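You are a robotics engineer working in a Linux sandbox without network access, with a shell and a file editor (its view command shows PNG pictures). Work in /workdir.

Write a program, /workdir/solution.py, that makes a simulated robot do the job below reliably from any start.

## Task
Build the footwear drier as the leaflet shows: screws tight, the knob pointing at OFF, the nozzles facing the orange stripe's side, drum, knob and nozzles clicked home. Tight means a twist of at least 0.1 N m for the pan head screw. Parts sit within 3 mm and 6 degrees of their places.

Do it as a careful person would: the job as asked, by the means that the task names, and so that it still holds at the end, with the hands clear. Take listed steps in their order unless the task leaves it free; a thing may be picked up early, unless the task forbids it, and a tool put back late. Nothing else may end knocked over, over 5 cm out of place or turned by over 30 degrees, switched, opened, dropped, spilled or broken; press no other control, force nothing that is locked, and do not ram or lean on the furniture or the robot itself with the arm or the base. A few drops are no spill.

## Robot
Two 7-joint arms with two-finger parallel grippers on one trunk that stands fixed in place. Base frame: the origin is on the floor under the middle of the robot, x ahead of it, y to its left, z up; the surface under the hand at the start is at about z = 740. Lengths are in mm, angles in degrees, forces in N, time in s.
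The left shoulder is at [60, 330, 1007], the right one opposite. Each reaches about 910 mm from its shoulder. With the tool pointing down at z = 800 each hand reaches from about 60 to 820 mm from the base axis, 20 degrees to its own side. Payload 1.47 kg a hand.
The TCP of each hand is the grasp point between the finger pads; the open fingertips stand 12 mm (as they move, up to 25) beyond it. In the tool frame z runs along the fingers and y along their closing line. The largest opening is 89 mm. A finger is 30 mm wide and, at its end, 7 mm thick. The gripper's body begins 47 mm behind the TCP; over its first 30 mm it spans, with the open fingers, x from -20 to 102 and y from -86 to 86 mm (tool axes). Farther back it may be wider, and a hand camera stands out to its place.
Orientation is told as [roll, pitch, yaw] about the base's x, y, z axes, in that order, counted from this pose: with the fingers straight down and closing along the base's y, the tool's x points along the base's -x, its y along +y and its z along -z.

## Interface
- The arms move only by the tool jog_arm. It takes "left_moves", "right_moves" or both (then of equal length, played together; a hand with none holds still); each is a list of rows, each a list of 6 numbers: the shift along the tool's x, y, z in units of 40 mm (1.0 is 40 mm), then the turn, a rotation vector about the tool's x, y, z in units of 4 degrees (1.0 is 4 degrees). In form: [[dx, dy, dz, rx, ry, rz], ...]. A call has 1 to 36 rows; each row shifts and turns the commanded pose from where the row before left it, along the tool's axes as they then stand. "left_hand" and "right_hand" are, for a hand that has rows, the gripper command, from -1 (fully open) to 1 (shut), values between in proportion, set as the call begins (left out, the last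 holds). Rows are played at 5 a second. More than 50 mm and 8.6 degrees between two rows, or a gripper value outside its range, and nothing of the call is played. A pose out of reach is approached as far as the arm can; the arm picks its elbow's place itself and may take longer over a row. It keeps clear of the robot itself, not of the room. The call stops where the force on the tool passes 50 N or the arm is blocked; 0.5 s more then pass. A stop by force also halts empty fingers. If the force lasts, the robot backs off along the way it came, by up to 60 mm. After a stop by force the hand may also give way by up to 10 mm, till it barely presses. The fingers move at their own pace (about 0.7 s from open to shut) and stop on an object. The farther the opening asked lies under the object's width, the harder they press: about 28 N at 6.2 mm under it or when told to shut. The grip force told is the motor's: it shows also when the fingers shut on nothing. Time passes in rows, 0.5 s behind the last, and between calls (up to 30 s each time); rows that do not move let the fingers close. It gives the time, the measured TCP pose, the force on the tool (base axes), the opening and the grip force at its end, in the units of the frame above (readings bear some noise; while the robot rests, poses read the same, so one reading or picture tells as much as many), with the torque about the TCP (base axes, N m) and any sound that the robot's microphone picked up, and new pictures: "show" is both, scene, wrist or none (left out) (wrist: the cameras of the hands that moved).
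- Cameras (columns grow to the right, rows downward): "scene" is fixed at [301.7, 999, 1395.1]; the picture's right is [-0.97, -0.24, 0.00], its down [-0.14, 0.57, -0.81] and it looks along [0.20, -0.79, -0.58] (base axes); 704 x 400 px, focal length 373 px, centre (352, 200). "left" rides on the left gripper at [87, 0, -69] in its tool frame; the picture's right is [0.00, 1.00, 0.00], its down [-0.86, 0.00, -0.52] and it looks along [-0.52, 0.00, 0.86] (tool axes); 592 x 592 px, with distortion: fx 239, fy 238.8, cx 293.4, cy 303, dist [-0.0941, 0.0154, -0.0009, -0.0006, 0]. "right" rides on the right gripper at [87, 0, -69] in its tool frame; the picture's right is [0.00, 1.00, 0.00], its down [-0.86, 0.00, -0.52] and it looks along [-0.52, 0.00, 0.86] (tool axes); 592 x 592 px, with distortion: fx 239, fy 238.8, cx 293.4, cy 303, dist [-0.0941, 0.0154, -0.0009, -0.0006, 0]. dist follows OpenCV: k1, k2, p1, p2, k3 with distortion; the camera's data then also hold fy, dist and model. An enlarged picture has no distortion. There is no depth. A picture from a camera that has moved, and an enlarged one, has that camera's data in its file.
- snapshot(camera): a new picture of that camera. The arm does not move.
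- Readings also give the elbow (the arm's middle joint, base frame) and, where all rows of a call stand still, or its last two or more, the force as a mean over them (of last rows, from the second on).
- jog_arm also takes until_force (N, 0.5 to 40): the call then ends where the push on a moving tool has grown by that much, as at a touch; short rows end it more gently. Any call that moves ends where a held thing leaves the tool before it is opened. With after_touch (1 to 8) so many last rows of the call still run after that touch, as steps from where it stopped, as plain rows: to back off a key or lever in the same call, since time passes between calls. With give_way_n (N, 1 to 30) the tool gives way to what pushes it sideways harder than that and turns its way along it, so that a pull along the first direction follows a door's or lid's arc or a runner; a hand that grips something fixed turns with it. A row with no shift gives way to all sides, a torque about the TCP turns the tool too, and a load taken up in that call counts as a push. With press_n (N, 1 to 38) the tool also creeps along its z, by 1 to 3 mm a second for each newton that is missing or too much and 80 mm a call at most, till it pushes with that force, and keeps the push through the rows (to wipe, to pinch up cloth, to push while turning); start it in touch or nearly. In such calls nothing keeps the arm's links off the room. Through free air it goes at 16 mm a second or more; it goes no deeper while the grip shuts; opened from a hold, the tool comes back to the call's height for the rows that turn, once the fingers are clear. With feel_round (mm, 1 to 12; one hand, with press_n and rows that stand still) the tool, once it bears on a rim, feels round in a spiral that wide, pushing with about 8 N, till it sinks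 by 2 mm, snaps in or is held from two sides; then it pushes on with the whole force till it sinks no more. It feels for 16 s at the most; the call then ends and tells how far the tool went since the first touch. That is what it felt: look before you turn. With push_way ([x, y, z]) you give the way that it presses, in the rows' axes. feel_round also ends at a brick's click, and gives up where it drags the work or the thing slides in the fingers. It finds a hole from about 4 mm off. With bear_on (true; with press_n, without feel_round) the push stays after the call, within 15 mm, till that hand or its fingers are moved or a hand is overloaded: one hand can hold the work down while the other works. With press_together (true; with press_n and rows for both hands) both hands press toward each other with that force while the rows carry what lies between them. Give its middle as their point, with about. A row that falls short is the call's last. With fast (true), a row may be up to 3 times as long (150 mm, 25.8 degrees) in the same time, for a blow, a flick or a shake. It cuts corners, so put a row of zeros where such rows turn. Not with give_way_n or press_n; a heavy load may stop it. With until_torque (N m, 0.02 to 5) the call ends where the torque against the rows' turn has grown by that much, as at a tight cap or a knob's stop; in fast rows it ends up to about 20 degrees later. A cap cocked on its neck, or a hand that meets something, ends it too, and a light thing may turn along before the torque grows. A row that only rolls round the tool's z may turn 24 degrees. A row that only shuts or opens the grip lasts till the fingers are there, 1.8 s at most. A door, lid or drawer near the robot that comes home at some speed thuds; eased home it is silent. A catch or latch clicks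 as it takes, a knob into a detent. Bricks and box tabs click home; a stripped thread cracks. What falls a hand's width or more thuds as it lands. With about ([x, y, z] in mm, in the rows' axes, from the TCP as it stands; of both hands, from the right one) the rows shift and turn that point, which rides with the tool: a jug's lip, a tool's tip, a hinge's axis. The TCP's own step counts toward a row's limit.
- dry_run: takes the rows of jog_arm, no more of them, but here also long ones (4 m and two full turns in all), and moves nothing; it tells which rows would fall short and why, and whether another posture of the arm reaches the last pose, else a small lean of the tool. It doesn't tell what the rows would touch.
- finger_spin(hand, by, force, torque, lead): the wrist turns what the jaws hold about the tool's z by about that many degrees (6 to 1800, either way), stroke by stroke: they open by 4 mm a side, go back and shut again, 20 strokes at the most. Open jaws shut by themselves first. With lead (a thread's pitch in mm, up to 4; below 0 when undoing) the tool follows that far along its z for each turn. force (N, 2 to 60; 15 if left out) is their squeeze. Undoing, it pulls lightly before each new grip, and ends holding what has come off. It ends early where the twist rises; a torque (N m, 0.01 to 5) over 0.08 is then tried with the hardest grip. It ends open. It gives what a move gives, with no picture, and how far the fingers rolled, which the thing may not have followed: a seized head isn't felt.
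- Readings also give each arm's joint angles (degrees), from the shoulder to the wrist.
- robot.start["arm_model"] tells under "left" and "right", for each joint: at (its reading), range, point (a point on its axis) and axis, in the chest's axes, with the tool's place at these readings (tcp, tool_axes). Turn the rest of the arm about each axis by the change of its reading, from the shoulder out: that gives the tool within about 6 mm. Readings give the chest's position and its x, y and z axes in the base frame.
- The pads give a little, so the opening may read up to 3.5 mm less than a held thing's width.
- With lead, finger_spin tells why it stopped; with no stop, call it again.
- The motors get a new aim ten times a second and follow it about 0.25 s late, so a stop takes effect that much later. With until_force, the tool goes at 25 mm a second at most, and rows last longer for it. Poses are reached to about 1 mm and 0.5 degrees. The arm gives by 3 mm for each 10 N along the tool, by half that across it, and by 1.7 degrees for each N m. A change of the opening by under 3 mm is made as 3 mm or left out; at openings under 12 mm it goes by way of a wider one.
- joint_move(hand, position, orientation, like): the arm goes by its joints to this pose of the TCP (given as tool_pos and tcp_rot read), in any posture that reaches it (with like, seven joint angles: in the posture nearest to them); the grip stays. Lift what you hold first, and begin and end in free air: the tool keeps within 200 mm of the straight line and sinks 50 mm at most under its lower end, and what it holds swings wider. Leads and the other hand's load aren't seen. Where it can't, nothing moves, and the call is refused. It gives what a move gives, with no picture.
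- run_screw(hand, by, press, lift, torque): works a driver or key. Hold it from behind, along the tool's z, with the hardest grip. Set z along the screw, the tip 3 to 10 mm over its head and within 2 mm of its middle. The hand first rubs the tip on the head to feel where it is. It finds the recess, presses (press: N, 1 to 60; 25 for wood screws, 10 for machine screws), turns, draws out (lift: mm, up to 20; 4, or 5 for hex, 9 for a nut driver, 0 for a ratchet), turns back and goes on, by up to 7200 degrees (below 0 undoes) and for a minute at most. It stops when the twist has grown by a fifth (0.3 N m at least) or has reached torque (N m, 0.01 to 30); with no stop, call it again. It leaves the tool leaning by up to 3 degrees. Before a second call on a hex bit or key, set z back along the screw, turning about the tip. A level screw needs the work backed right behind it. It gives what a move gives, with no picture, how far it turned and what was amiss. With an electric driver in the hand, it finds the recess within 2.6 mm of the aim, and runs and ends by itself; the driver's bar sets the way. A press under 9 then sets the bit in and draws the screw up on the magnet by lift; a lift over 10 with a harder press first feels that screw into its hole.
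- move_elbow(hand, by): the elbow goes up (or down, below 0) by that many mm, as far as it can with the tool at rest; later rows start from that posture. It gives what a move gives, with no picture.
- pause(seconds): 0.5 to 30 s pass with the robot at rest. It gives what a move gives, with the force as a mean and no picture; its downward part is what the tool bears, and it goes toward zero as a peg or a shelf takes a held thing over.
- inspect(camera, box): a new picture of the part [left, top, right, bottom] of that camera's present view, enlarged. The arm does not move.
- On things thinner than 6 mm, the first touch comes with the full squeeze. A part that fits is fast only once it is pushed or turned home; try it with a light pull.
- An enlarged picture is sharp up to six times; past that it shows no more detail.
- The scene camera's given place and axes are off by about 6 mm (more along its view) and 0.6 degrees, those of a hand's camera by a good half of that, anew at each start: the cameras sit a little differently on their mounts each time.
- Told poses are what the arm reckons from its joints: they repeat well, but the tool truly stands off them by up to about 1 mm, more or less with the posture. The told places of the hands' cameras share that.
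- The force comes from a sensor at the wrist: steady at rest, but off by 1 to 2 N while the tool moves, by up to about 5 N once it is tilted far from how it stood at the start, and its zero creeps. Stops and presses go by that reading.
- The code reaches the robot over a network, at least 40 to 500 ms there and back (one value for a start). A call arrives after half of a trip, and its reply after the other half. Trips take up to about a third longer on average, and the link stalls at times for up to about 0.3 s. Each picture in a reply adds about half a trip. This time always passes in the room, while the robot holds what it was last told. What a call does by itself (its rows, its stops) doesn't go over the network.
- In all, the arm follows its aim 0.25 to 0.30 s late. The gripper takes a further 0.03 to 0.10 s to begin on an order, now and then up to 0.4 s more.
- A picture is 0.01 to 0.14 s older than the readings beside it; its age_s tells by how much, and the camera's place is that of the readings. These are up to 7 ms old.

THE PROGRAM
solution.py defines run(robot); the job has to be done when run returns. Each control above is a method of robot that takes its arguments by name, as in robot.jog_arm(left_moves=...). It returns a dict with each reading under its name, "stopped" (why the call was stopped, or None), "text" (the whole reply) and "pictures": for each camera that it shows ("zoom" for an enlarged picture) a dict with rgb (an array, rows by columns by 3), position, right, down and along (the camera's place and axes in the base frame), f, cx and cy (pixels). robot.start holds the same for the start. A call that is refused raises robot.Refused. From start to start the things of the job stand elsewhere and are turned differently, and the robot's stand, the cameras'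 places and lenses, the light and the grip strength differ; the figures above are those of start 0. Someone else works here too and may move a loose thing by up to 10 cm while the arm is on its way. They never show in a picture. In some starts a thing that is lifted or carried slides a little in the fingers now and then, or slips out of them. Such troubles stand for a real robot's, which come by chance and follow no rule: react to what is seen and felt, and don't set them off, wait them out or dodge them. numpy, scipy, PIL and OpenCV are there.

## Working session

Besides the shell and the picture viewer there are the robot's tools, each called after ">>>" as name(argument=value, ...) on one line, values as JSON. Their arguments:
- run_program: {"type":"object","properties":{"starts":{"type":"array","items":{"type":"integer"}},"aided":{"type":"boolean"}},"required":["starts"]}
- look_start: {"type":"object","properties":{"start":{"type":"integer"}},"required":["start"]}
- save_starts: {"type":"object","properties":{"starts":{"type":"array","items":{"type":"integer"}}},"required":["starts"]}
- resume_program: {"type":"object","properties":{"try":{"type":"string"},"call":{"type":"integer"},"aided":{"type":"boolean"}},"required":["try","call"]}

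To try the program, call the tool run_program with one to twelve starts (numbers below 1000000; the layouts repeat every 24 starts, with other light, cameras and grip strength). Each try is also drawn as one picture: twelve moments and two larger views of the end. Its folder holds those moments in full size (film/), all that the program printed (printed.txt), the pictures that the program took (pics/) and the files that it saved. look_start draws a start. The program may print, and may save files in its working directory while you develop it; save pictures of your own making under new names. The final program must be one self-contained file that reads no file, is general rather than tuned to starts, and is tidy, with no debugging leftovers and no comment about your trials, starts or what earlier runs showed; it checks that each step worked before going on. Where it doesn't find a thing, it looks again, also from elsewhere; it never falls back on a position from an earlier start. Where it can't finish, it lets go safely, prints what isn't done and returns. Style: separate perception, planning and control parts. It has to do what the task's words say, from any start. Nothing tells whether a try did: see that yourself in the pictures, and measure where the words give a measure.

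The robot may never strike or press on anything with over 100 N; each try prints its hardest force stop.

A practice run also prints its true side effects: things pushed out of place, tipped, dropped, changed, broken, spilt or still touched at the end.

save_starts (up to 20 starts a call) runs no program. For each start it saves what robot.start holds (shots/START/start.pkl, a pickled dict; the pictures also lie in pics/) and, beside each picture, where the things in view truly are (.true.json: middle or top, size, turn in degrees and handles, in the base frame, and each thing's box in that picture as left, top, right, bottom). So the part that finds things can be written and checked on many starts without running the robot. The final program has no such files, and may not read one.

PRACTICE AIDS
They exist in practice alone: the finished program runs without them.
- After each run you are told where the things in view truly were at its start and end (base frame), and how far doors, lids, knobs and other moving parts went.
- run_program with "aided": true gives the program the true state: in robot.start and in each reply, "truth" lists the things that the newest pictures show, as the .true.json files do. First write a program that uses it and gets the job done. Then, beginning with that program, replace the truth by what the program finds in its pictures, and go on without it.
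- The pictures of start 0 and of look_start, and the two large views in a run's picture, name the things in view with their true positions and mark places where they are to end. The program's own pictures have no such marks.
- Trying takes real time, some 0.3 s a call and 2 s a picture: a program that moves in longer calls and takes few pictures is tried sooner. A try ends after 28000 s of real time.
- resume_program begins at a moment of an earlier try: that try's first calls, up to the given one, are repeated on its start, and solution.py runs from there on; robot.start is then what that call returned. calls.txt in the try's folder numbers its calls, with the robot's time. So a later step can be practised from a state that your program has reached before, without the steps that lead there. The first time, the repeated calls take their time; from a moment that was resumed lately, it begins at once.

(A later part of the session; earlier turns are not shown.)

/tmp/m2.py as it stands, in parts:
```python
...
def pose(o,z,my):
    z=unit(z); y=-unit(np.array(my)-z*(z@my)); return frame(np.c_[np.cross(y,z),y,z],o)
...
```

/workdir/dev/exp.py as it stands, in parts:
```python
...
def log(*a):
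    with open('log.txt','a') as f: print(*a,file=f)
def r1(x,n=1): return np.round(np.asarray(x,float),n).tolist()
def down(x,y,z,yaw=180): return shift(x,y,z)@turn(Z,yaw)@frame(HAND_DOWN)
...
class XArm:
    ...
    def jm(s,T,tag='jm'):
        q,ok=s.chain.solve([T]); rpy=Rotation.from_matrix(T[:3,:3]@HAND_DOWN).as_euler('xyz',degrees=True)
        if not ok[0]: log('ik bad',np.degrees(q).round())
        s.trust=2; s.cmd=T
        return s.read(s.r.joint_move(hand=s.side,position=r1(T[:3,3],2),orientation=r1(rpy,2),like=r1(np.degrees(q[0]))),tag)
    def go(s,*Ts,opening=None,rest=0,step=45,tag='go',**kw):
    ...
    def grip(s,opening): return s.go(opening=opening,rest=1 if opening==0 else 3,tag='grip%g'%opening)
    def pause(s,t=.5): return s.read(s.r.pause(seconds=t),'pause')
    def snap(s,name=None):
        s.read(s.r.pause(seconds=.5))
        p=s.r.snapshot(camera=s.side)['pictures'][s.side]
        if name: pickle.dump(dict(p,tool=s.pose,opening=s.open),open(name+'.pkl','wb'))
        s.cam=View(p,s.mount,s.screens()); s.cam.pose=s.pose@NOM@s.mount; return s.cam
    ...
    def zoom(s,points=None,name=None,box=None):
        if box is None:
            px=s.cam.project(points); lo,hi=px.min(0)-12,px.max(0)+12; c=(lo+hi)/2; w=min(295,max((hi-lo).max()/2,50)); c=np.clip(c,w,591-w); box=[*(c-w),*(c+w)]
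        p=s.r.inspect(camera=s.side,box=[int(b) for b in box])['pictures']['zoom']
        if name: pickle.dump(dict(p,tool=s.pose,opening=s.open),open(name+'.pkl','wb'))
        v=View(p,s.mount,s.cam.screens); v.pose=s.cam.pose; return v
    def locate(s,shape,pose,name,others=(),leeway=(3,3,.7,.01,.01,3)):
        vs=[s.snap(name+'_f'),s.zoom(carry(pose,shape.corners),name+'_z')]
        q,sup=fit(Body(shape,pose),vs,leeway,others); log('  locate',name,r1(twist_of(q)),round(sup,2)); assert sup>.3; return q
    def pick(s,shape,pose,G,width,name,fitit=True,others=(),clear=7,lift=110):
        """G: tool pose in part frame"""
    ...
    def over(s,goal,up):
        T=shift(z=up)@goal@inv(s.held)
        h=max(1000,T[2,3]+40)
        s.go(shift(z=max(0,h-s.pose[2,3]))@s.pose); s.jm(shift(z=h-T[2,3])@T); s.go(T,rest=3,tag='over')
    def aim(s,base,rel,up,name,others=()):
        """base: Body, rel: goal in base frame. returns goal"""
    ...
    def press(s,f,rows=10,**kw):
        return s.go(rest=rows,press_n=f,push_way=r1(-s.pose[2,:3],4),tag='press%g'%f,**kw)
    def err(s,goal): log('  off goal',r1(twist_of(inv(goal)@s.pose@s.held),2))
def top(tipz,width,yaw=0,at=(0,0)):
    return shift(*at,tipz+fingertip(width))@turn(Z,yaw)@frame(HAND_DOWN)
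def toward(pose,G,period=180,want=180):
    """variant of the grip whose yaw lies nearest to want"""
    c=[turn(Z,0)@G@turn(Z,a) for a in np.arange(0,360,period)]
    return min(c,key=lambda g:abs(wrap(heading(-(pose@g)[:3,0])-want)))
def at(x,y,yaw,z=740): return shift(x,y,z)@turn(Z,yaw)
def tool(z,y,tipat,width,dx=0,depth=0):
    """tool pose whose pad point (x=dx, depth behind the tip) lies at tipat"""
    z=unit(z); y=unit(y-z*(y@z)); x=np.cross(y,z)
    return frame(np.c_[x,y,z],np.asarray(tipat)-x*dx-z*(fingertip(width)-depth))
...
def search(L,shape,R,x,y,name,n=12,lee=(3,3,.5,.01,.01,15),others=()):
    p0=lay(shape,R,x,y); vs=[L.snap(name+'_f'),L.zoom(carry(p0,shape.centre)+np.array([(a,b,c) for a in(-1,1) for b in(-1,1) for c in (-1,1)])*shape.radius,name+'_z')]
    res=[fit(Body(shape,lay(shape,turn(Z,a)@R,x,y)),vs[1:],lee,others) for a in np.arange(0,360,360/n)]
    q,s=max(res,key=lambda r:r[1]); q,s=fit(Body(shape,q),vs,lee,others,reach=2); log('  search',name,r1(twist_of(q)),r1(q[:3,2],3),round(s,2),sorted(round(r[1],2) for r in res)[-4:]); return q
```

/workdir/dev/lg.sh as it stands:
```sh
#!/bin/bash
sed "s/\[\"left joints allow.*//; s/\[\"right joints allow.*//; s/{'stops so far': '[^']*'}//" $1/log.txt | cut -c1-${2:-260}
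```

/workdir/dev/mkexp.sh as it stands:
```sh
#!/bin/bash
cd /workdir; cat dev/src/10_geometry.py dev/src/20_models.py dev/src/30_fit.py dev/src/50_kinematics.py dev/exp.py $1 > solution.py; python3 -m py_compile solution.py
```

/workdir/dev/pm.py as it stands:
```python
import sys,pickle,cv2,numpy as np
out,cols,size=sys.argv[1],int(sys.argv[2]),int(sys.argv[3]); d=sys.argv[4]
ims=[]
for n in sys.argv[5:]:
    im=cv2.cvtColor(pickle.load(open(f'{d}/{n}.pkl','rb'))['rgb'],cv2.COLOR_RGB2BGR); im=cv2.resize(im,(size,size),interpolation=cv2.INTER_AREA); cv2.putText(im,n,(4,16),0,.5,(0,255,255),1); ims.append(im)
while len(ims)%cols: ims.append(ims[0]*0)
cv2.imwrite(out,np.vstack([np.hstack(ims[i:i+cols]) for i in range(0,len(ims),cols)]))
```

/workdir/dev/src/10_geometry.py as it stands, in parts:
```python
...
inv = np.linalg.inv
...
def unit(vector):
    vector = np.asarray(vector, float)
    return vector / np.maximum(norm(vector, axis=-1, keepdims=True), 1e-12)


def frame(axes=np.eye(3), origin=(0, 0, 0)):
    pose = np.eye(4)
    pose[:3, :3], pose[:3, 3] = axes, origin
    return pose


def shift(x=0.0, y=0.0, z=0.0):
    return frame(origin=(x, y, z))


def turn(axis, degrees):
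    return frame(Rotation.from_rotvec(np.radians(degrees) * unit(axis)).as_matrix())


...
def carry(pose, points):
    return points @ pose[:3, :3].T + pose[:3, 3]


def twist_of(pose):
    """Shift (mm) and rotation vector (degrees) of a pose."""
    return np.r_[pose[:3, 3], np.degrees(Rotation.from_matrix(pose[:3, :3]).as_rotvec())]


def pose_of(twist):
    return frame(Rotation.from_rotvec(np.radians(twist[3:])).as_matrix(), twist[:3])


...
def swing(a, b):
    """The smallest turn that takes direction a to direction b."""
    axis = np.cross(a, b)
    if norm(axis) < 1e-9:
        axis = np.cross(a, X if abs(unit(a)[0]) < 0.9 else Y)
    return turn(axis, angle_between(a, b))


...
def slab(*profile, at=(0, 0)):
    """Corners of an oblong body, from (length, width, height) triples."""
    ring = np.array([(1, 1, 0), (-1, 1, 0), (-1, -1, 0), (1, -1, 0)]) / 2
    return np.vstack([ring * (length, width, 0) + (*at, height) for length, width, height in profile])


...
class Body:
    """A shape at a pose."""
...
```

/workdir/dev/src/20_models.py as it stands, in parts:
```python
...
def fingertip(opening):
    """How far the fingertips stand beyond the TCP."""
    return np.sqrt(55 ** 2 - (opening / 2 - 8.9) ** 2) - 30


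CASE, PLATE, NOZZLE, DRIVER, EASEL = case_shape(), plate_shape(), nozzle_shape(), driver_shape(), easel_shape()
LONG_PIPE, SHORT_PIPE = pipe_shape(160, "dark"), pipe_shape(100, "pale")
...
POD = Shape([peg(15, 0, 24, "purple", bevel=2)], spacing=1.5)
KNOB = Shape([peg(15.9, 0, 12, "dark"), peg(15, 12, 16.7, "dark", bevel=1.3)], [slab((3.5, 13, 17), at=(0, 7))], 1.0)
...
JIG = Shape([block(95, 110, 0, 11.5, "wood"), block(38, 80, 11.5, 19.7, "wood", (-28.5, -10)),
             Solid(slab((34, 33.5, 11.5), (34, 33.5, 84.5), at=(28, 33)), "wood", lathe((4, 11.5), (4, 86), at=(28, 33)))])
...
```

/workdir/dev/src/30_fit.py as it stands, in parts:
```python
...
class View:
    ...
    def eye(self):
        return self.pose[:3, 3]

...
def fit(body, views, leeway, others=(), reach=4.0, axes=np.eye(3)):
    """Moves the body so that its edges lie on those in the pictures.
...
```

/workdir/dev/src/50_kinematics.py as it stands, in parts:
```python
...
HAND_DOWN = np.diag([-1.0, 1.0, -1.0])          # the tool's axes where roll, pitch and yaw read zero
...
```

View /tmp/a.png

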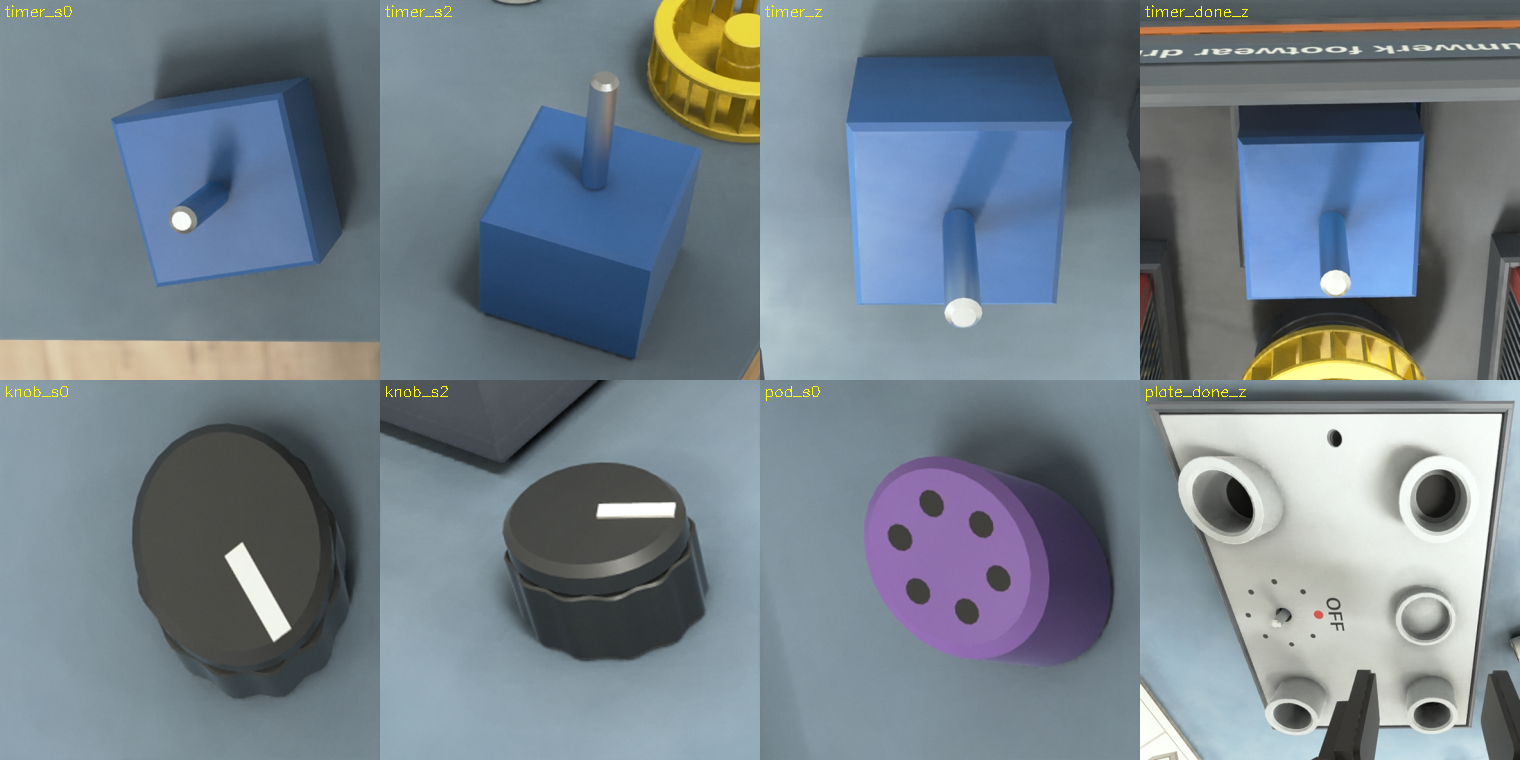

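```bash
cd /workdir && cat > /tmp/e9.py <<'E'
def run(robot):
    L=XArm(robot,'left'); P=Body(PLATE,at(601.1,129.3,90.39,792.4)); C=Body(CASE,at(601,128.6,90.2))
    tipw=np.array([600.4,225.2,798.5]); L.held=inv(L.pose)@shift(*tipw); L.shape=DRIVER; log('tip',r1(L.held[:3,3]))
    L.go(shift(z=70)@L.pose,step=10,rest=2,tag='up'); 
    J=at(467,500,0); hole=shift(495,533,751.5)
    T=down(0,0,0,200); T=shift(*(hole[:3,3]+(0,0,73+12)-T[:3,:3]@L.held[:3,3]))@T
    L.go(shift(z=30)@T,T,rest=2)
    vs=[L.snap('db_f'),L.zoom(np.vstack([carry(J,JIG.corners)]),'db_z'),L.zoom(carry(L.pose@L.held,DRIVER.corners),'db_h')]
    q,s=fit(Body(DRIVER,L.pose@L.held),vs,[1,1,.3,1,1,.01],reach=4); log(' held',r1((inv(L.pose)@q)[:3,3]),r1((inv(L.pose)@q)[:3,2],3),s); L.held=inv(L.pose)@q
    J,s=fit(Body(JIG,J),vs[:2],[2,2,1,.02,.02,2],[Body(DRIVER,q)]); log(' jig',r1(twist_of(J)),s)
    g=J@shift(28,33,11.5); cur=L.pose@L.held; g=shift(*g[:3,3])@frame((swing(cur[:3,2],Z)@cur)[:3,:3])
    L.go(shift(z=77)@g@inv(L.held),rest=1); L.go(shift(z=-4)@g@inv(L.held),until_force=5,step=5,rest=1,tag='in'); L.err(g); L.grip(50); L.go(shift(z=90)@L.pose,rest=2)
    L.snap('dd_f'); L.zoom(carry(g,DRIVER.corners),'dd_z'); L.pause()
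    def put(A,shape,p,G,w,rel,entry,name,force=6):
        A.pick(shape,p,G,w,name)
        A.over(P.pose@rel,entry+10); g=A.aim(P,rel,entry+3,name+'_in')
        A.press(force,20); A.err(g); return g
    p=at(502,382,0); g=put(L,POD,p,toward(p,top(12,30,0),180,180),30,shift(0,45,6)@turn(Z,-90),9,'pod'); L.grip(38); L.go(shift(z=80)@L.pose,rest=3)
    q=L.locate(POD,g,'pod_done',[P],(1,1,2,1,1,1)); log('  rel',r1(twist_of(inv(g)@q),2)); L.pause()
    L.go(shift(z=100)@L.pose); L.go(down(540,290,900,180),rest=2); K=search(L,KNOB,np.eye(4),565,260,'k',lee=(3,3,.5,.01,.01,15))
    G=inv(K)@down(*K[:2,3],743+fingertip(32),270)
    g=put(L,KNOB,K,G,32,shift(0,-48,6),13,'knob')
    for f in (12,18,24,30,36):
        L.press(f,6); L.err(g)
        if L.last.get('heard'): break
    L.grip(40); L.go(shift(z=80)@L.pose,rest=3)
    q=L.locate(KNOB,L.pose*0+g@shift(z=1),'knob_done',[P],(1,1,2,1,1,3)); log('  rel',r1(twist_of(inv(g)@q),2)); L.pause()
E
dev/mkexp.sh /tmp/e9.py
```

```text
(no output)
```

>>> resume_program(try="020_start0", call=379, aided=true)

```text
start 0: the program ran to its end; ended at 747 s after 74 calls; force stops 0; side effects: none; picture: runs/021_start0/film.png
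truly, at the start (base frame, mm): drier case middle [693.0, 137.0, 769.0], turned 93.0 degrees; blower motor middle [554.0, 74.0, 755.0], turned -84.0 degrees; clockwork timer middle [407.0, 290.0, 771.0], turned 99.0 degrees; air filter middle [451.0, 46.0, 760.0], turned -29.0 degrees; heater block middle [532.0, 156.0, 760.0], turned 17.0 degrees; heater block middle [416.0, -130.0, 760.0], turned -77.0 degrees; socket plate middle [650.0, 458.0, 755.0], turned 179.0 degrees; scent pod middle [502.0, 382.0, 752.0], turned -112.0 degrees; long pipe middle [722.0, -224.0, 830.0], turned -88.0 degrees; long pipe middle [720.0, -160.0, 830.0], turned -88.0 degrees; short pipe middle [700.0, -347.0, 790.0], turned 9.0 degrees; short pipe middle [480.0, 195.0, 790.0], turned 31.0 degrees; blower drum middle [403.0, 202.0, 748.0], turned -160.0 degrees; pan head screw middle [512.0, 646.0, 744.0], turned 103.0 degrees; pan head screw middle [464.0, 589.0, 744.0], turned -103.0 degrees; timer knob middle [565.0, 260.0, 748.0], turned 122.0 degrees
truly, at the end (base frame, mm): drier case middle [601.0, 129.0, 769.0], turned 91.0 degrees; socket plate middle [601.0, 129.0, 807.0], turned 91.0 degrees; scent pod middle [557.0, 129.0, 810.0], turned -109.0 degrees; long pipe middle [722.0, -224.0, 830.0], turned -88.0 degrees; long pipe middle [720.0, -160.0, 830.0], turned -88.0 degrees; short pipe middle [700.0, -347.0, 790.0], turned 9.0 degrees; short pipe middle [427.0, 169.0, 753.0], turned 116.0 degrees; pan head screw middle [600.0, 225.0, 792.0], turned 59.0 degrees; pan head screw middle [464.0, 589.0, 744.0], turned -103.0 degrees; timer knob middle [650.0, 129.0, 809.0], turned 91.0 degrees; air nozzle middle [529.0, -44.0, 755.0], turned 73.0 degrees; air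 nozzle middle [634.0, -59.0, 764.0], turned -37.0 degrees; air nozzle middle [617.0, -169.0, 755.0], turned -16.0 degrees; air nozzle middle [616.0, -285.0, 755.0], turned -163.0 degrees; drier leaflet middle [937.0, 185.0, 873.0], turned -85.0 degrees; pipe stand middle [719.0, -128.0, 756.0], turned -88.0 degrees
```

```bash
cd /workdir && dev/lg.sh runs/021_start0 230;  tail -1 runs/021_start0/calls.txt; python3 dev/pm.py /tmp/a.png 4 380 runs/021_start0 db_z dd_z knob_in_z knob_done_z
```

```text
tip [-9.0, -0.5, 180.1]
648.0 l up [600.2, 225.1, 1048.6] [0.0, 3.0, 166.7] F [-0.5, 0.4, -1.0] T [-0.05, -0.1, -0.02] o 30.0 28.0   
 held [-11.4, 0.5, 179.9] [0.085, 0.003, -0.996] 0.6733982150745577
 jig [466.4, 500.4, 737.7, 0.0, -0.0, 0.7] 0.6455523760174635
658.3 l in [489.7, 532.9, 931.5] [0.2, 4.9, -159.7] F [-0.5, 0.3, 0.4] T [-0.05, -0.03, -0.01] o 30.0 27.9 ): the force on the tool changed by as muc  
  off goal [-0.39, -0.32, 2.05, -0.06, -0.03, 0.1]
659.8 l grip50 [489.8, 532.9, 931.5] [0.2, 4.9, -159.7] F [-0.4, 0.3, -0.1] T [-0.05, -0.08, -0.02] o 50.0 0.0   
664.3 l pause [490.1, 533.2, 1021.3] [0.2, 4.9, -159.7] F [-0.4, 0.1, -0.2] T [0.02, -0.08, -0.01] o 50.0 0.1   
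667.0 l jm [501.9, 382.6, 999.4] [0.0, 0.2, -179.8] F [-0.4, 0.4, -0.2] T [-0.04, -0.07, -0.02] o 50.0 0.0   
  locate pod [501.6, 381.6, 740.6, -0.0, 0.0, -1.8] 0.73
674.7 l desc [501.2, 381.8, 777.5] [0.1, -0.2, 178.4] F [-0.7, 0.3, -0.5] T [-0.04, -0.12, -0.01] o 44.0 0.1   
676.0 l grip0 [501.2, 381.9, 777.7] [0.1, -0.2, 178.4] F [-0.6, 0.3, -0.4] T [-0.03, -0.11, -0.01] o 30.0 28.4   
677.9 l lift [500.9, 382.0, 887.6] [0.0, -0.2, 178.4] F [-0.7, 0.2, 0.1] T [-0.02, -0.1, -0.02] o 30.0 28.4   
680.8 l jm [555.6, 128.2, 999.7] [0.1, -0.2, -179.6] F [-0.7, 0.7, 0.1] T [-0.1, -0.12, -0.02] o 30.0 28.5   
682.9 l over [555.4, 129.6, 854.2] [0.1, -0.2, -179.5] F [-0.3, 0.5, -0.5] T [-0.1, -0.11, -0.01] o 30.0 28.3   
  held pod_in [-0.45, 0.11, 0.34, 0.0, -0.0, 0.0] 0.75
  base pod_in [601.06, 128.31, 792.44, -0.0, 0.01, 90.5] 0.75
  off goal [-0.28, 0.25, 12.42, 0.01, -0.01, -0.15]
690.3 l press6 [556.1, 128.3, 835.6] [0.1, -0.1, -179.5] F [-2.8, 1.3, 4.6] T [-0.05, -0.01, 0.01] o 30.0 28.0   
  off goal [0.08, -0.06, -0.28, 0.01, -0.11, -0.15]
692.2 l grip38 [556.1, 128.3, 835.6] [0.1, -0.2, -179.5] F [-0.6, 0.3, 0.0] T [-0.03, -0.11, -0.01] o 38.4 0.0   
  locate pod_done [556.9, 127.7, 799.0, -0.2, 0.4, 0.5] 0.75
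  rel [0.82, -0.21, 0.58, -0.17, 0.42, -0.02]
696.8 l pause [556.7, 128.3, 912.9] [0.1, -0.2, -179.5] F [-0.6, 0.2, -0.2] T [-0.03, -0.12, -0.02] o 38.4 0.0   
  search k [565.1, 259.3, 740.6, -0.0, -0.0, 121.9] [-0.0, 0.0, 1.0] 0.66 [0.66, 0.67, 0.67, 0.72]
706.1 l jm [565.3, 259.7, 1000.1] [-0.1, 0.1, -89.8] F [-0.5, 0.8, -0.3] T [-0.11, -0.08, -0.01] o 38.4 0.1   
  locate knob [565.9, 259.3, 739.9, -0.0, -0.0, 121.7] 0.67
713.2 l desc [566.0, 259.3, 767.1] [-0.2, 0.1, -90.4] F [-0.3, 0.6, -0.4] T [-0.09, -0.08, -0.01] o 45.6 0.0   
714.5 l grip0 [566.1, 259.3, 767.2] [-0.2, 0.1, -90.4] F [-0.4, 0.6, -0.2] T [-0.05, -0.04, -0.01] o 32.1 27.4   
716.4 l lift [565.9, 259.8, 877.3] [-0.1, 0.1, -90.4] F [-0.6, 0.3, -0.0] T [-0.01, -0.06, -0.02] o 32.1 28.1   
720.0 l jm [649.1, 129.6, 1000.1] [-0.2, 0.3, -121.5] F [-0.4, 0.6, -0.6] T [-0.07, -0.07, -0.01] o 32.1 28.2   
722.9 l over [649.2, 128.7, 848.8] [-0.2, 0.3, -121.4] F [-0.3, 0.4, -0.6] T [-0.04, -0.09, -0.02] o 32.1 28.2   
  held knob_in [-0.3, 0.5, -0.48, 0.0, -0.0, -0.0] 0.75
  base knob_in [600.93, 129.2, 792.24, -0.0, 0.02, 90.46] 0.75
  off goal [-0.39, 0.57, 16.26, -0.12, -0.18, 0.21]
730.3 l press6 [649.2, 129.6, 827.8] [0.0, 0.3, -121.5] F [-0.6, 0.3, 4.4] T [-0.04, 0.01, -0.02] o 32.1 27.7   
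  off goal [-0.35, -0.51, 2.76, -0.29, -0.08, 0.11]
732.2 l press12 [649.4, 129.5, 827.6] [0.0, 0.3, -121.5] F [-3.2, 1.0, 11.0] T [0.02, 0.11, -0.02] o 32.1 28.0   
  off goal [-0.45, -0.71, 2.56, -0.29, -0.08, 0.11]
734.1 l press18 [649.5, 129.4, 827.5] [0.0, 0.3, -121.5] F [-6.9, 2.3, 17.1] T [0.03, 0.2, -0.01] o 32.1 27.5   
  off goal [-0.55, -0.81, 2.46, -0.29, -0.08, 0.11]
735.9 l press24 [649.9, 129.2, 825.2] [0.1, 0.2, -121.5] F [-9.4, 3.3, 21.9] T [0.07, 0.15, -0.01] o 32.1 27.6   
  off goal [-0.82, -1.23, 0.16, -0.32, 0.06, 0.11]
737.8 l press30 [650.6, 129.4, 822.8] [0.0, 0.1, -121.6] F [-11.8, 4.8, 27.6] T [0.05, 0.39, -0.08] o 31.6 27.6   
  off goal [-0.64, -1.86, -2.24, -0.18, 0.09, 0.01]
739.7 l press36 [650.7, 129.4, 822.8] [0.0, 0.1, -121.6] F [-15.8, 6.4, 35.1] T [0.1, 0.47, -0.07] o 31.6 27.5   
  off goal [-0.64, -1.96, -2.24, -0.18, 0.09, 0.01]
742.0 l grip40 [650.4, 129.4, 823.1] [0.0, 0.0, -121.6] F [-0.7, 0.4, -0.2] T [-0.05, -0.12, -0.02] o 40.5 0.1   
  locate knob_done [649.4, 128.1, 800.7, 0.3, -0.1, 90.0] 0.73
  rel [-1.48, -0.43, 2.46, 0.13, -0.3, -0.41]
746.6 l pause [648.3, 129.5, 878.5] [0.0, 0.1, -121.6] F [-0.6, 0.4, -0.4] T [-0.04, -0.09, -0.01] o 40.7 0.0   
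453 746.6 s pause
```

View /tmp/a.png

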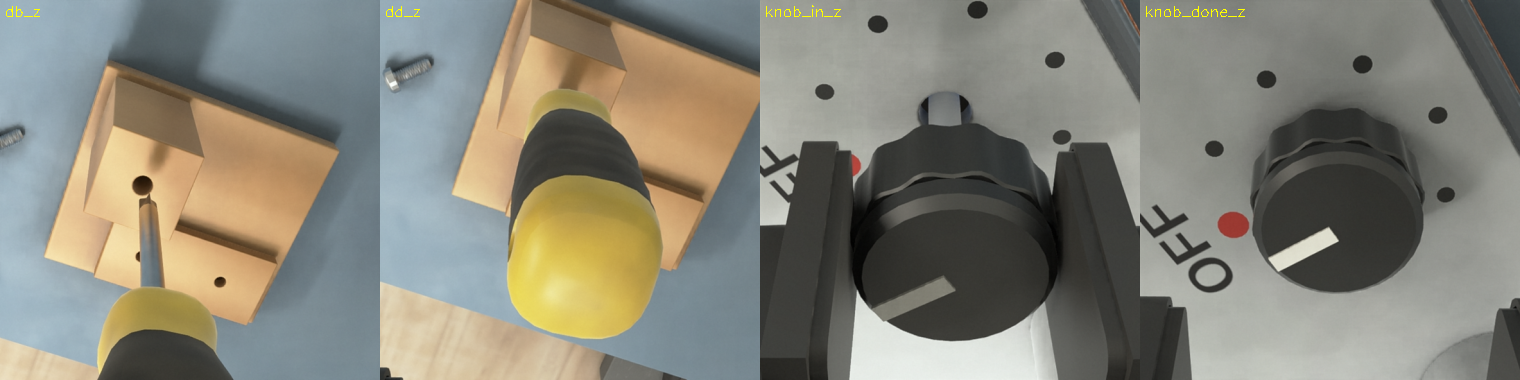

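```bash
cd /workdir
cat > /tmp/e10.py <<'E'
def run(robot):
    L=XArm(robot,'left'); R=XArm(robot,'right'); P=Body(PLATE,at(601.0,129.0,90.45,792.3))
    T=down(649.4,128.6,800.7+17+24.4,180); L.go(shift(z=30)@T,opening=0,rest=3); L.go(shift(z=3)@T)
    for f in (6,14,22,30,36):
        L.press(f,8,give_way_n=2)
        if L.last.get('heard'): break
    L.go(shift(z=80)@L.pose,rest=3,opening=40)
    g=P.pose@shift(0,-48,6); q=L.locate(KNOB,g@shift(z=1),'knob_done',[P],(1,1,2,1,1,3)); log('  rel',r1(twist_of(inv(g)@q),2)); L.pause()
    L.go(shift(z=200)@L.pose); L.jm(down(400,450,1080,180))
    p=at(720,-160,0,750); a=unit(np.array([660,170,0.])); th=np.radians(30); z=a*np.sin(th)-Z*np.cos(th); y=-np.cross(Z,a)
    T=tool(z,y,carry(p,np.array([0,0,140.])),26,depth=14); log(T[:3,0])
    R.jm(shift(z=150)@T); R.go(shift(z=60)@T,opening=42,rest=3); p2=R.locate(LONG_PIPE,p,'lp',leeway=(3,3,.7,1,1,.01)); T=p2@inv(p)@T; p=p2
    R.go(shift(z=30)@T); R.go(T,until_force=8,rest=1,tag='desc'); R.grip(0); R.held=inv(R.pose)@p; R.shape=LONG_PIPE
    R.go(shift(z=30)@R.pose,step=10); R.go(shift(z=90)@R.pose,rest=1,tag='lift')
    rel=shift(-70,50,6)@turn(Z,-90.45+25); T=P.pose@rel@inv(R.held); R.go(shift(z=70)@T); R.go(shift(z=34)@T,rest=2,tag='over')
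    load=Body(LONG_PIPE,R.pose@R.held); vs=[R.snap('lp_in_f'),R.zoom(carry(load.pose,LONG_PIPE.corners),'lp_in_z'),R.zoom(carry(P.pose@rel,slab((60,60,0),(60,60,60))),'lp_in_y')]
    q,s=fit(load,vs,[.5,.5,.5,1,1,.01],reach=3); log(' held',r1(twist_of(inv(load.pose)@q),2),s); R.held=inv(R.pose)@q
    P.pose,s=fit(P,vs,[2,2,.7,.02,.02,1],[Body(LONG_PIPE,q)],reach=4); log(' plate',r1(twist_of(P.pose),2),s); g=P.pose@rel
    R.go(shift(z=27)@g@inv(R.held),rest=1); R.err(g); R.press(6,25); R.err(g); R.press(12,8); R.err(g); R.grip(40); R.go(shift(z=70)@R.pose,rest=2)
    q=R.locate(LONG_PIPE,g,'lp_done',[P],(1,1,2,1.5,1.5,.01)); log('  rel',r1(twist_of(inv(g)@q),2)); R.pause(); pipe=q
    R.go(shift(z=50)@R.pose); R.go(down(600,-70,1020,180)); R.go(down(610,-70,900,180),rest=2)
    R.snap('n_f'); R.zoom(np.array([634,-59,764.])+slab((70,70,-25),(70,70,25)),'n_z'); log(r1(twist_of(pipe),3)); R.pause()
E
dev/mkexp.sh /tmp/e10.py
```

```text
(no output)
```

>>> resume_program(try="021_start0", call=453)

```text
start 0: the program ran to its end; ended at 811 s after 45 calls; force stops 0; side effects: none; picture: runs/022_start0/film.png
truly, at the start (base frame, mm): drier case middle [693.0, 137.0, 769.0], turned 93.0 degrees; blower motor middle [554.0, 74.0, 755.0], turned -84.0 degrees; clockwork timer middle [407.0, 290.0, 771.0], turned 99.0 degrees; air filter middle [451.0, 46.0, 760.0], turned -29.0 degrees; heater block middle [532.0, 156.0, 760.0], turned 17.0 degrees; heater block middle [416.0, -130.0, 760.0], turned -77.0 degrees; socket plate middle [650.0, 458.0, 755.0], turned 179.0 degrees; scent pod middle [502.0, 382.0, 752.0], turned -112.0 degrees; long pipe middle [722.0, -224.0, 830.0], turned -88.0 degrees; long pipe middle [720.0, -160.0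, 830.0], turned -88.0 degrees; short pipe middle [700.0, -347.0, 790.0], turned 9.0 degrees; short pipe middle [480.0, 195.0, 790.0], turned 31.0 degrees; blower drum middle [403.0, 202.0, 748.0], turned -160.0 degrees; pan head screw middle [512.0, 646.0, 744.0], turned 103.0 degrees; pan head screw middle [464.0, 589.0, 744.0], turned -103.0 degrees; timer knob middle [565.0, 260.0, 748.0], turned 122.0 degrees
truly, at the end (base frame, mm): drier case middle [601.0, 129.0, 769.0], turned 91.0 degrees; socket plate middle [601.0, 129.0, 807.0], turned 91.0 degrees; scent pod middle [557.0, 129.0, 810.0], turned -109.0 degrees; long pipe middle [722.0, -224.0, 830.0], turned -88.0 degrees; long pipe middle [552.0, 58.0, 878.0], turned -63.0 degrees; short pipe middle [700.0, -347.0, 790.0], turned 9.0 degrees; short pipe middle [427.0, 169.0, 753.0], turned 116.0 degrees; pan head screw middle [600.0, 225.0, 792.0], turned 59.0 degrees; pan head screw middle [464.0, 589.0, 744.0], turned -103.0 degrees; timer knob middle [648.0, 129.0, 808.0], turned 91.0 degrees; air nozzle middle [529.0, -44.0, 755.0], turned 73.0 degrees; air nozzle middle [634.0, -59.0, 764.0], turned -37.0 degrees; air nozzle middle [617.0, -169.0, 755.0], turned -16.0 degrees; air nozzle middle [616.0, -285.0, 755.0], turned -163.0 degrees; pipe stand middle [719.0, -128.0, 756.0], turned -88.0 degrees; cross screwdriver middle [496.0, 529.0, 854.0], turned -95.0 degrees
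```

```bash
cd /workdir && dev/lg.sh runs/022_start0 230;  tail -1 runs/022_start0/calls.txt; python3 dev/pm.py /tmp/a.png 4 380 runs/022_start0 lp_in_f lp_in_z lp_done_z n_z
```

```text
752.8 l press6 [649.9, 128.4, 842.0] [0.2, 0.2, -180.0] F [-1.3, 0.8, 4.5] T [-0.05, -0.02, -0.01] o 0.0 22.1   
755.0 l press14 [649.9, 128.2, 841.8] [0.0, 0.3, -180.0] F [-2.7, 1.1, 12.6] T [-0.04, 0.0, -0.01] o 0.0 21.8   
757.3 l press22 [649.8, 128.1, 841.6] [0.1, 0.4, -179.9] F [-2.8, 1.6, 20.4] T [-0.01, 0.01, -0.01] o 0.0 22.2   
759.6 l press30 [649.8, 128.5, 840.5] [0.4, 0.1, -179.9] F [-2.7, 1.4, 28.0] T [-0.02, 0.02, -0.02] o 0.0 21.6  {'heard': 'snap', 'stops so far': '1, the hardest at 50 N'} 
  locate knob_done [647.7, 128.9, 800.1, -0.2, 0.1, 90.2] 0.73
  rel [-0.51, 1.26, 1.76, -0.01, 0.18, -0.25]
764.2 l pause [643.7, 130.2, 895.4] [-0.2, -1.6, -179.9] F [-0.5, 0.3, -0.4] T [-0.02, -0.11, -0.01] o 40.0 0.1   
768.5 l jm [399.7, 450.0, 1080.1] [0.1, 0.0, -179.9] F [-0.8, 0.2, -0.4] T [-0.02, -0.14, -0.02] o 40.0 0.2   
[0.83865185 0.21601638 0.5       ]
771.4 r jm [714.4, -163.1, 1049.1] [0.1, 29.8, -165.4] F [-0.5, -0.5, 0.1] T [0.05, -0.06, 0.03] o 88.8 0.0   
  locate lp [720.8, -160.3, 750.6, -0.0, -0.0, 0.0] 0.7
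778.7 r desc [715.2, -161.6, 899.4] [0.1, 30.0, -165.4] F [-0.6, -0.3, 0.7] T [0.02, -0.03, 0.01] o 42.4 0.0   
779.8 r grip0 [715.2, -161.6, 899.7] [0.1, 30.0, -165.4] F [-0.5, -0.1, 0.6] T [0.02, 0.0, 0.01] o 25.2 28.5   
782.6 r lift [715.4, -162.3, 1020.1] [0.1, 30.0, -165.4] F [-0.3, 0.0, 0.0] T [-0.02, -0.01, 0.0] o 25.2 27.8   
785.9 r over [547.3, 55.3, 981.2] [0.2, 29.9, -140.5] F [-0.8, -0.3, -0.2] T [0.01, -0.11, -0.03] o 25.2 27.9   
 held [0.02, -0.31, -0.03, -0.27, -0.02, -0.0] 0.7221915135192398
 plate [602.49, 129.57, 791.05, 0.0, -0.01, 90.82] 0.6932780879564907
  off goal [1.31, 0.78, 27.76, 0.17, -0.13, -0.02]
794.7 r press6 [550.0, 55.4, 947.8] [-0.3, 30.1, -140.2] F [-1.8, -1.3, 3.8] T [-0.16, 0.08, -0.01] o 25.2 27.5   
  off goal [0.98, 0.22, 1.45, 0.06, -0.06, 0.03]
796.9 r press12 [550.0, 55.5, 947.8] [-0.1, 30.5, -140.2] F [-3.2, -2.7, 10.4] T [-0.17, 0.04, -0.02] o 25.2 27.9   
  off goal [2.15, 0.13, 1.5, -0.01, -0.49, -0.07]
798.9 r grip40 [550.0, 55.4, 947.8] [-0.1, 30.4, -140.2] F [-0.9, -0.5, 0.8] T [0.0, -0.07, -0.02] o 40.5 0.0   
  locate lp_done [553.9, 60.6, 799.1, 0.5, -0.3, 25.4] 0.76
  rel [1.08, 1.47, 2.11, 0.43, -0.43, -0.0]
803.2 r pause [549.9, 55.6, 1009.0] [-0.4, 30.0, -140.3] F [-1.0, -0.6, 0.2] T [0.05, -0.1, -0.01] o 40.5 0.1   
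[553.852, 60.648, 799.144, 0.523, -0.336, 25.374]
810.8 r pause [609.4, -70.4, 897.8] [0.1, -0.2, -179.8] F [-1.3, -0.0, -0.4] T [-0.01, -0.17, 0.01] o 40.5 0.1   
498 810.8 s pause
```

View /tmp/a.png

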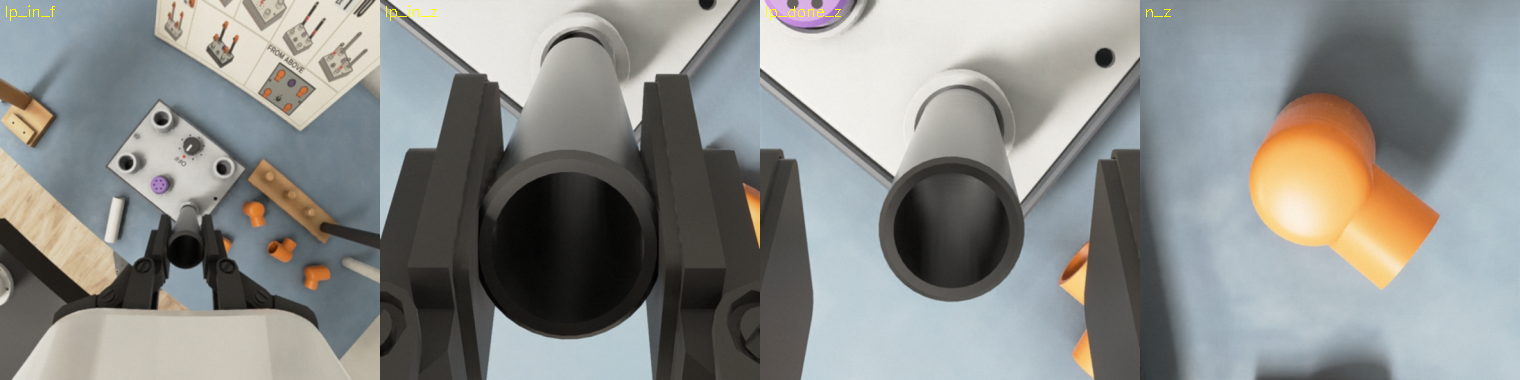

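```bash
cd /workdir
cat > /tmp/e11.py <<'E'
def run(robot):
    L=XArm(robot,'left'); R=XArm(robot,'right'); P=Body(PLATE,at(602.5,129.6,90.8,792)); pipe=Body(LONG_PIPE,pose_of(np.array([553.852, 60.648, 798.5, 0.523, -0.336, 25.374])))
    N=search(R,NOZZLE,np.eye(4),634,-59,'n',n=18,lee=(6,6,.5,.01,.01,12))
    T=N@shift(z=8+fingertip(33))@turn(Z,90)@frame(HAND_DOWN); log(T[:3,0],N[:3,1])
    R.go(shift(z=100)@T,opening=49); R.go(shift(z=60)@T,rest=2); N2=R.locate(NOZZLE,N,'n2',leeway=(2,2,.5,.01,.01,3)); T=N2@inv(N)@T; N=N2
    R.go(shift(z=20)@T); R.go(T,until_force=8,rest=1,tag='desc'); R.grip(0); R.held=inv(R.pose)@N; R.shape=NOZZLE
    R.go(shift(z=1045-R.pose[2,3])@R.pose)
    def goal(): return shift(*carry(pipe.pose,np.array([0,0,146.])))@turn(Z,90.8)
    R.go(shift(z=14+50)@goal()@inv(R.held),rest=2,tag='over')
    load=Body(NOZZLE,R.pose@R.held); vs=[R.snap('ni_f'),R.zoom(np.vstack([carry(load.pose,NOZZLE.corners),carry(pipe.pose,LONG_PIPE.corners)]),'ni_z')]
    q,s=fit(load,vs,[.7,.4,.7,1,1,2],axes=R.pose[:3,:3],reach=3); log(' held',r1(twist_of(inv(load.pose)@q),2),s); R.held=inv(R.pose)@q
    pipe.pose,s=fit(pipe,vs,[2,2,.5,1.5,1.5,.01],[Body(NOZZLE,q),P],reach=4); log(' pipe',r1(twist_of(pipe.pose),2),s); g=goal()
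    R.go(shift(z=17)@g@inv(R.held),rest=1); R.err(g); R.snap('ni2_f'); R.zoom(carry(g,NOZZLE.corners*1.4),'ni2_z'); R.press(5,15,give_way_n=2); R.err(g); R.press(10,6,give_way_n=2); R.err(g);R.press(15,6,give_way_n=2); R.err(g); R.press(2,6,give_way_n=1); R.err(g)
    R.grip(45); R.go(shift(z=60)@R.pose,rest=2); R.trust=0
    q=R.locate(NOZZLE,g@shift(z=1),'n_done',[pipe],(2,2,2,1.5,1.5,3)); log('  rel',r1(twist_of(inv(g)@q),2)); R.pause()
    T=q@shift(z=46.2+24.4)@turn(Z,90)@frame(HAND_DOWN); R.go(shift(z=10)@R.pose,opening=0,rest=3); R.go(shift(z=3)@T)
    for f in (6,14,22,30,36):
        R.press(f,8,give_way_n=2)
        if R.last.get('heard'): break
    R.press(2,8,give_way_n=1); p=R.pose; R.go(shift(z=30)@R.pose,rest=2,tag='up'); R.trust=0;  R.go(opening=40,rest=3)
    q=R.locate(NOZZLE,g@shift(z=0),'n_done2',[pipe],(3,3,2,1.5,1.5,3)); log('  rel',r1(twist_of(inv(g)@q),2)); R.pause()
E
dev/mkexp.sh /tmp/e11.py
```

```text
(no output)
```

>>> resume_program(try="022_start0", call=498)

```text
start 0: the program ran to its end; ended at 867 s after 42 calls; force stops 0; side effects: none; picture: runs/023_start0/film.png
truly, at the start (base frame, mm): drier case middle [693.0, 137.0, 769.0], turned 93.0 degrees; blower motor middle [554.0, 74.0, 755.0], turned -84.0 degrees; clockwork timer middle [407.0, 290.0, 771.0], turned 99.0 degrees; air filter middle [451.0, 46.0, 760.0], turned -29.0 degrees; heater block middle [532.0, 156.0, 760.0], turned 17.0 degrees; heater block middle [416.0, -130.0, 760.0], turned -77.0 degrees; socket plate middle [650.0, 458.0, 755.0], turned 179.0 degrees; scent pod middle [502.0, 382.0, 752.0], turned -112.0 degrees; long pipe middle [722.0, -224.0, 830.0], turned -88.0 degrees; long pipe middle [720.0, -160.0,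 830.0], turned -88.0 degrees; short pipe middle [700.0, -347.0, 790.0], turned 9.0 degrees; short pipe middle [480.0, 195.0, 790.0], turned 31.0 degrees; blower drum middle [403.0, 202.0, 748.0], turned -160.0 degrees; pan head screw middle [512.0, 646.0, 744.0], turned 103.0 degrees; pan head screw middle [464.0, 589.0, 744.0], turned -103.0 degrees; timer knob middle [565.0, 260.0, 748.0], turned 122.0 degrees
truly, at the end (base frame, mm): drier case middle [601.0, 129.0, 769.0], turned 91.0 degrees; socket plate middle [601.0, 129.0, 807.0], turned 91.0 degrees; scent pod middle [557.0, 129.0, 810.0], turned -109.0 degrees; long pipe middle [722.0, -224.0, 830.0], turned -88.0 degrees; long pipe middle [552.0, 58.0, 878.0], turned -63.0 degrees; short pipe middle [700.0, -347.0, 790.0], turned 9.0 degrees; short pipe middle [427.0, 169.0, 753.0], turned 116.0 degrees; pan head screw middle [600.0, 225.0, 792.0], turned 59.0 degrees; pan head screw middle [464.0, 589.0, 744.0], turned -103.0 degrees; timer knob middle [648.0, 129.0, 808.0], turned 91.0 degrees; air nozzle middle [529.0, -44.0, 755.0], turned 73.0 degrees; air nozzle middle [562.0, 59.0, 968.0], turned 91.0 degrees; air nozzle middle [617.0, -169.0, 755.0], turned -16.0 degrees; air nozzle middle [616.0, -285.0, 755.0], turned -163.0 degrees; cross screwdriver middle [496.0, 529.0, 854.0], turned -95.0 degrees; tool stand middle [468.0, 501.0, 782.0], turned -90.0 degrees
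```

```bash
cd /workdir && dev/lg.sh runs/023_start0 230;  tail -1 runs/023_start0/calls.txt; python3 dev/pm.py /tmp/a.png 4 380 runs/023_start0 ni_z ni2_z n_done_z n_done2_z
```

```text
  search n [640.4, -51.5, 739.5, -0.0, -0.0, -37.5] [0.0, 0.0, 1.0] 0.79 [0.31, 0.55, 0.64, 0.84]
[-6.09089596e-01 -7.93101421e-01  2.00405272e-05] [ 6.09089596e-01  7.93101421e-01 -2.00405272e-05]
  locate n2 [641.1, -51.4, 739.6, -0.0, 0.0, -37.0] 0.74
822.1 r desc [641.4, -52.1, 771.3] [-0.3, 0.1, 53.1] F [-1.2, 0.2, -0.2] T [-0.04, -0.18, 0.01] o 49.1 0.0   
823.7 r grip0 [641.2, -52.2, 771.4] [0.0, -0.1, 53.1] F [-1.0, 0.1, -0.4] T [-0.02, -0.13, 0.01] o 32.8 27.7   
830.2 r over [554.1, 59.5, 1040.3] [0.0, -0.1, -179.1] F [-1.1, -0.1, -0.5] T [0.0, -0.13, 0.01] o 32.8 27.8   
 held [0.89, -1.15, 0.13, -0.49, 0.1, -1.02] 0.7947179369859344
 pipe [550.62, 57.88, 797.54, 0.03, 0.82, 25.37] 0.8273957136132474
  off goal [-0.26, 0.62, 16.37, 0.11, 0.11, 0.2]
838.6 r press5 [552.2, 57.8, 985.0] [-0.1, -0.5, -178.0] F [-1.3, -0.2, 3.8] T [-0.02, -0.15, 0.01] o 32.8 27.7   
  off goal [-0.05, 0.11, 9.87, -0.09, -0.09, 0.09]
840.4 r press10 [552.6, 58.2, 981.2] [-0.2, -0.3, -178.0] F [-1.3, -0.4, 6.7] T [-0.05, -0.15, 0.01] o 32.8 27.7   
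  off goal [0.4, -0.4, 6.07, -0.29, -0.2, 0.09]
842.3 r press15 [553.3, 58.9, 980.0] [-0.5, 0.1, -178.0] F [-1.7, -0.8, 13.0] T [-0.03, -0.04, 0.0] o 32.8 27.7   
  off goal [1.26, -1.33, 4.88, -0.68, -0.51, 0.09]
844.2 r press2 [552.4, 57.7, 979.8] [-0.2, -0.3, -178.0] F [-1.1, -0.2, 5.0] T [0.03, -0.1, 0.01] o 32.8 27.5   
  off goal [-0.1, -0.2, 4.67, -0.29, -0.2, 0.09]
845.7 r grip45 [552.1, 57.7, 978.7] [-0.2, -0.3, -178.0] F [-1.0, 0.0, 0.1] T [-0.04, -0.13, 0.01] o 44.8 0.1   
  locate n_done [552.4, 58.2, 947.4, -0.6, -1.2, 91.0] 0.81
  rel [-0.05, 0.21, 3.92, -1.18, -0.4, 0.21]
850.0 r pause [551.9, 57.1, 1038.3] [-0.2, -0.3, -178.0] F [-1.3, 0.2, -0.3] T [-0.05, -0.17, 0.0] o 44.8 0.0   
854.8 r press6 [551.1, 58.4, 1019.1] [-0.3, 1.7, -179.0] F [-1.0, -0.2, 4.8] T [-0.06, -0.16, 0.0] o 0.0 21.8   
857.1 r press14 [551.7, 58.9, 1019.2] [-0.7, 2.0, -179.1] F [-1.9, -0.8, 12.5] T [-0.08, -0.09, 0.0] o 0.0 21.6   
859.4 r press22 [552.3, 59.3, 1014.6] [-1.0, 2.3, -179.1] F [-2.1, -0.8, 18.6] T [-0.12, -0.03, 0.0] o 0.0 21.7  {'heard': 'snap', 'stops so far': '1, the hardest at 50 N'} 
861.7 r press2 [551.4, 58.2, 1014.6] [-0.2, 1.0, -179.1] F [-0.9, 0.0, 5.9] T [-0.09, -0.06, 0.0] o 0.0 22.1   
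862.9 r up [550.5, 57.6, 1042.9] [-0.1, 0.9, -179.1] F [-1.2, -0.1, 0.3] T [-0.06, -0.14, 0.01] o 0.0 19.5   
  locate n_done2 [552.5, 58.3, 942.6, -0.2, -0.2, 90.8] 0.81
  rel [0.02, 0.15, -0.94, -0.31, 0.01, -0.01]
867.4 r pause [550.6, 57.6, 1042.7] [-0.1, 0.9, -179.1] F [-1.0, 0.2, -0.1] T [-0.07, -0.15, 0.0] o 40.0 0.1   
540 867.4 s pause
```

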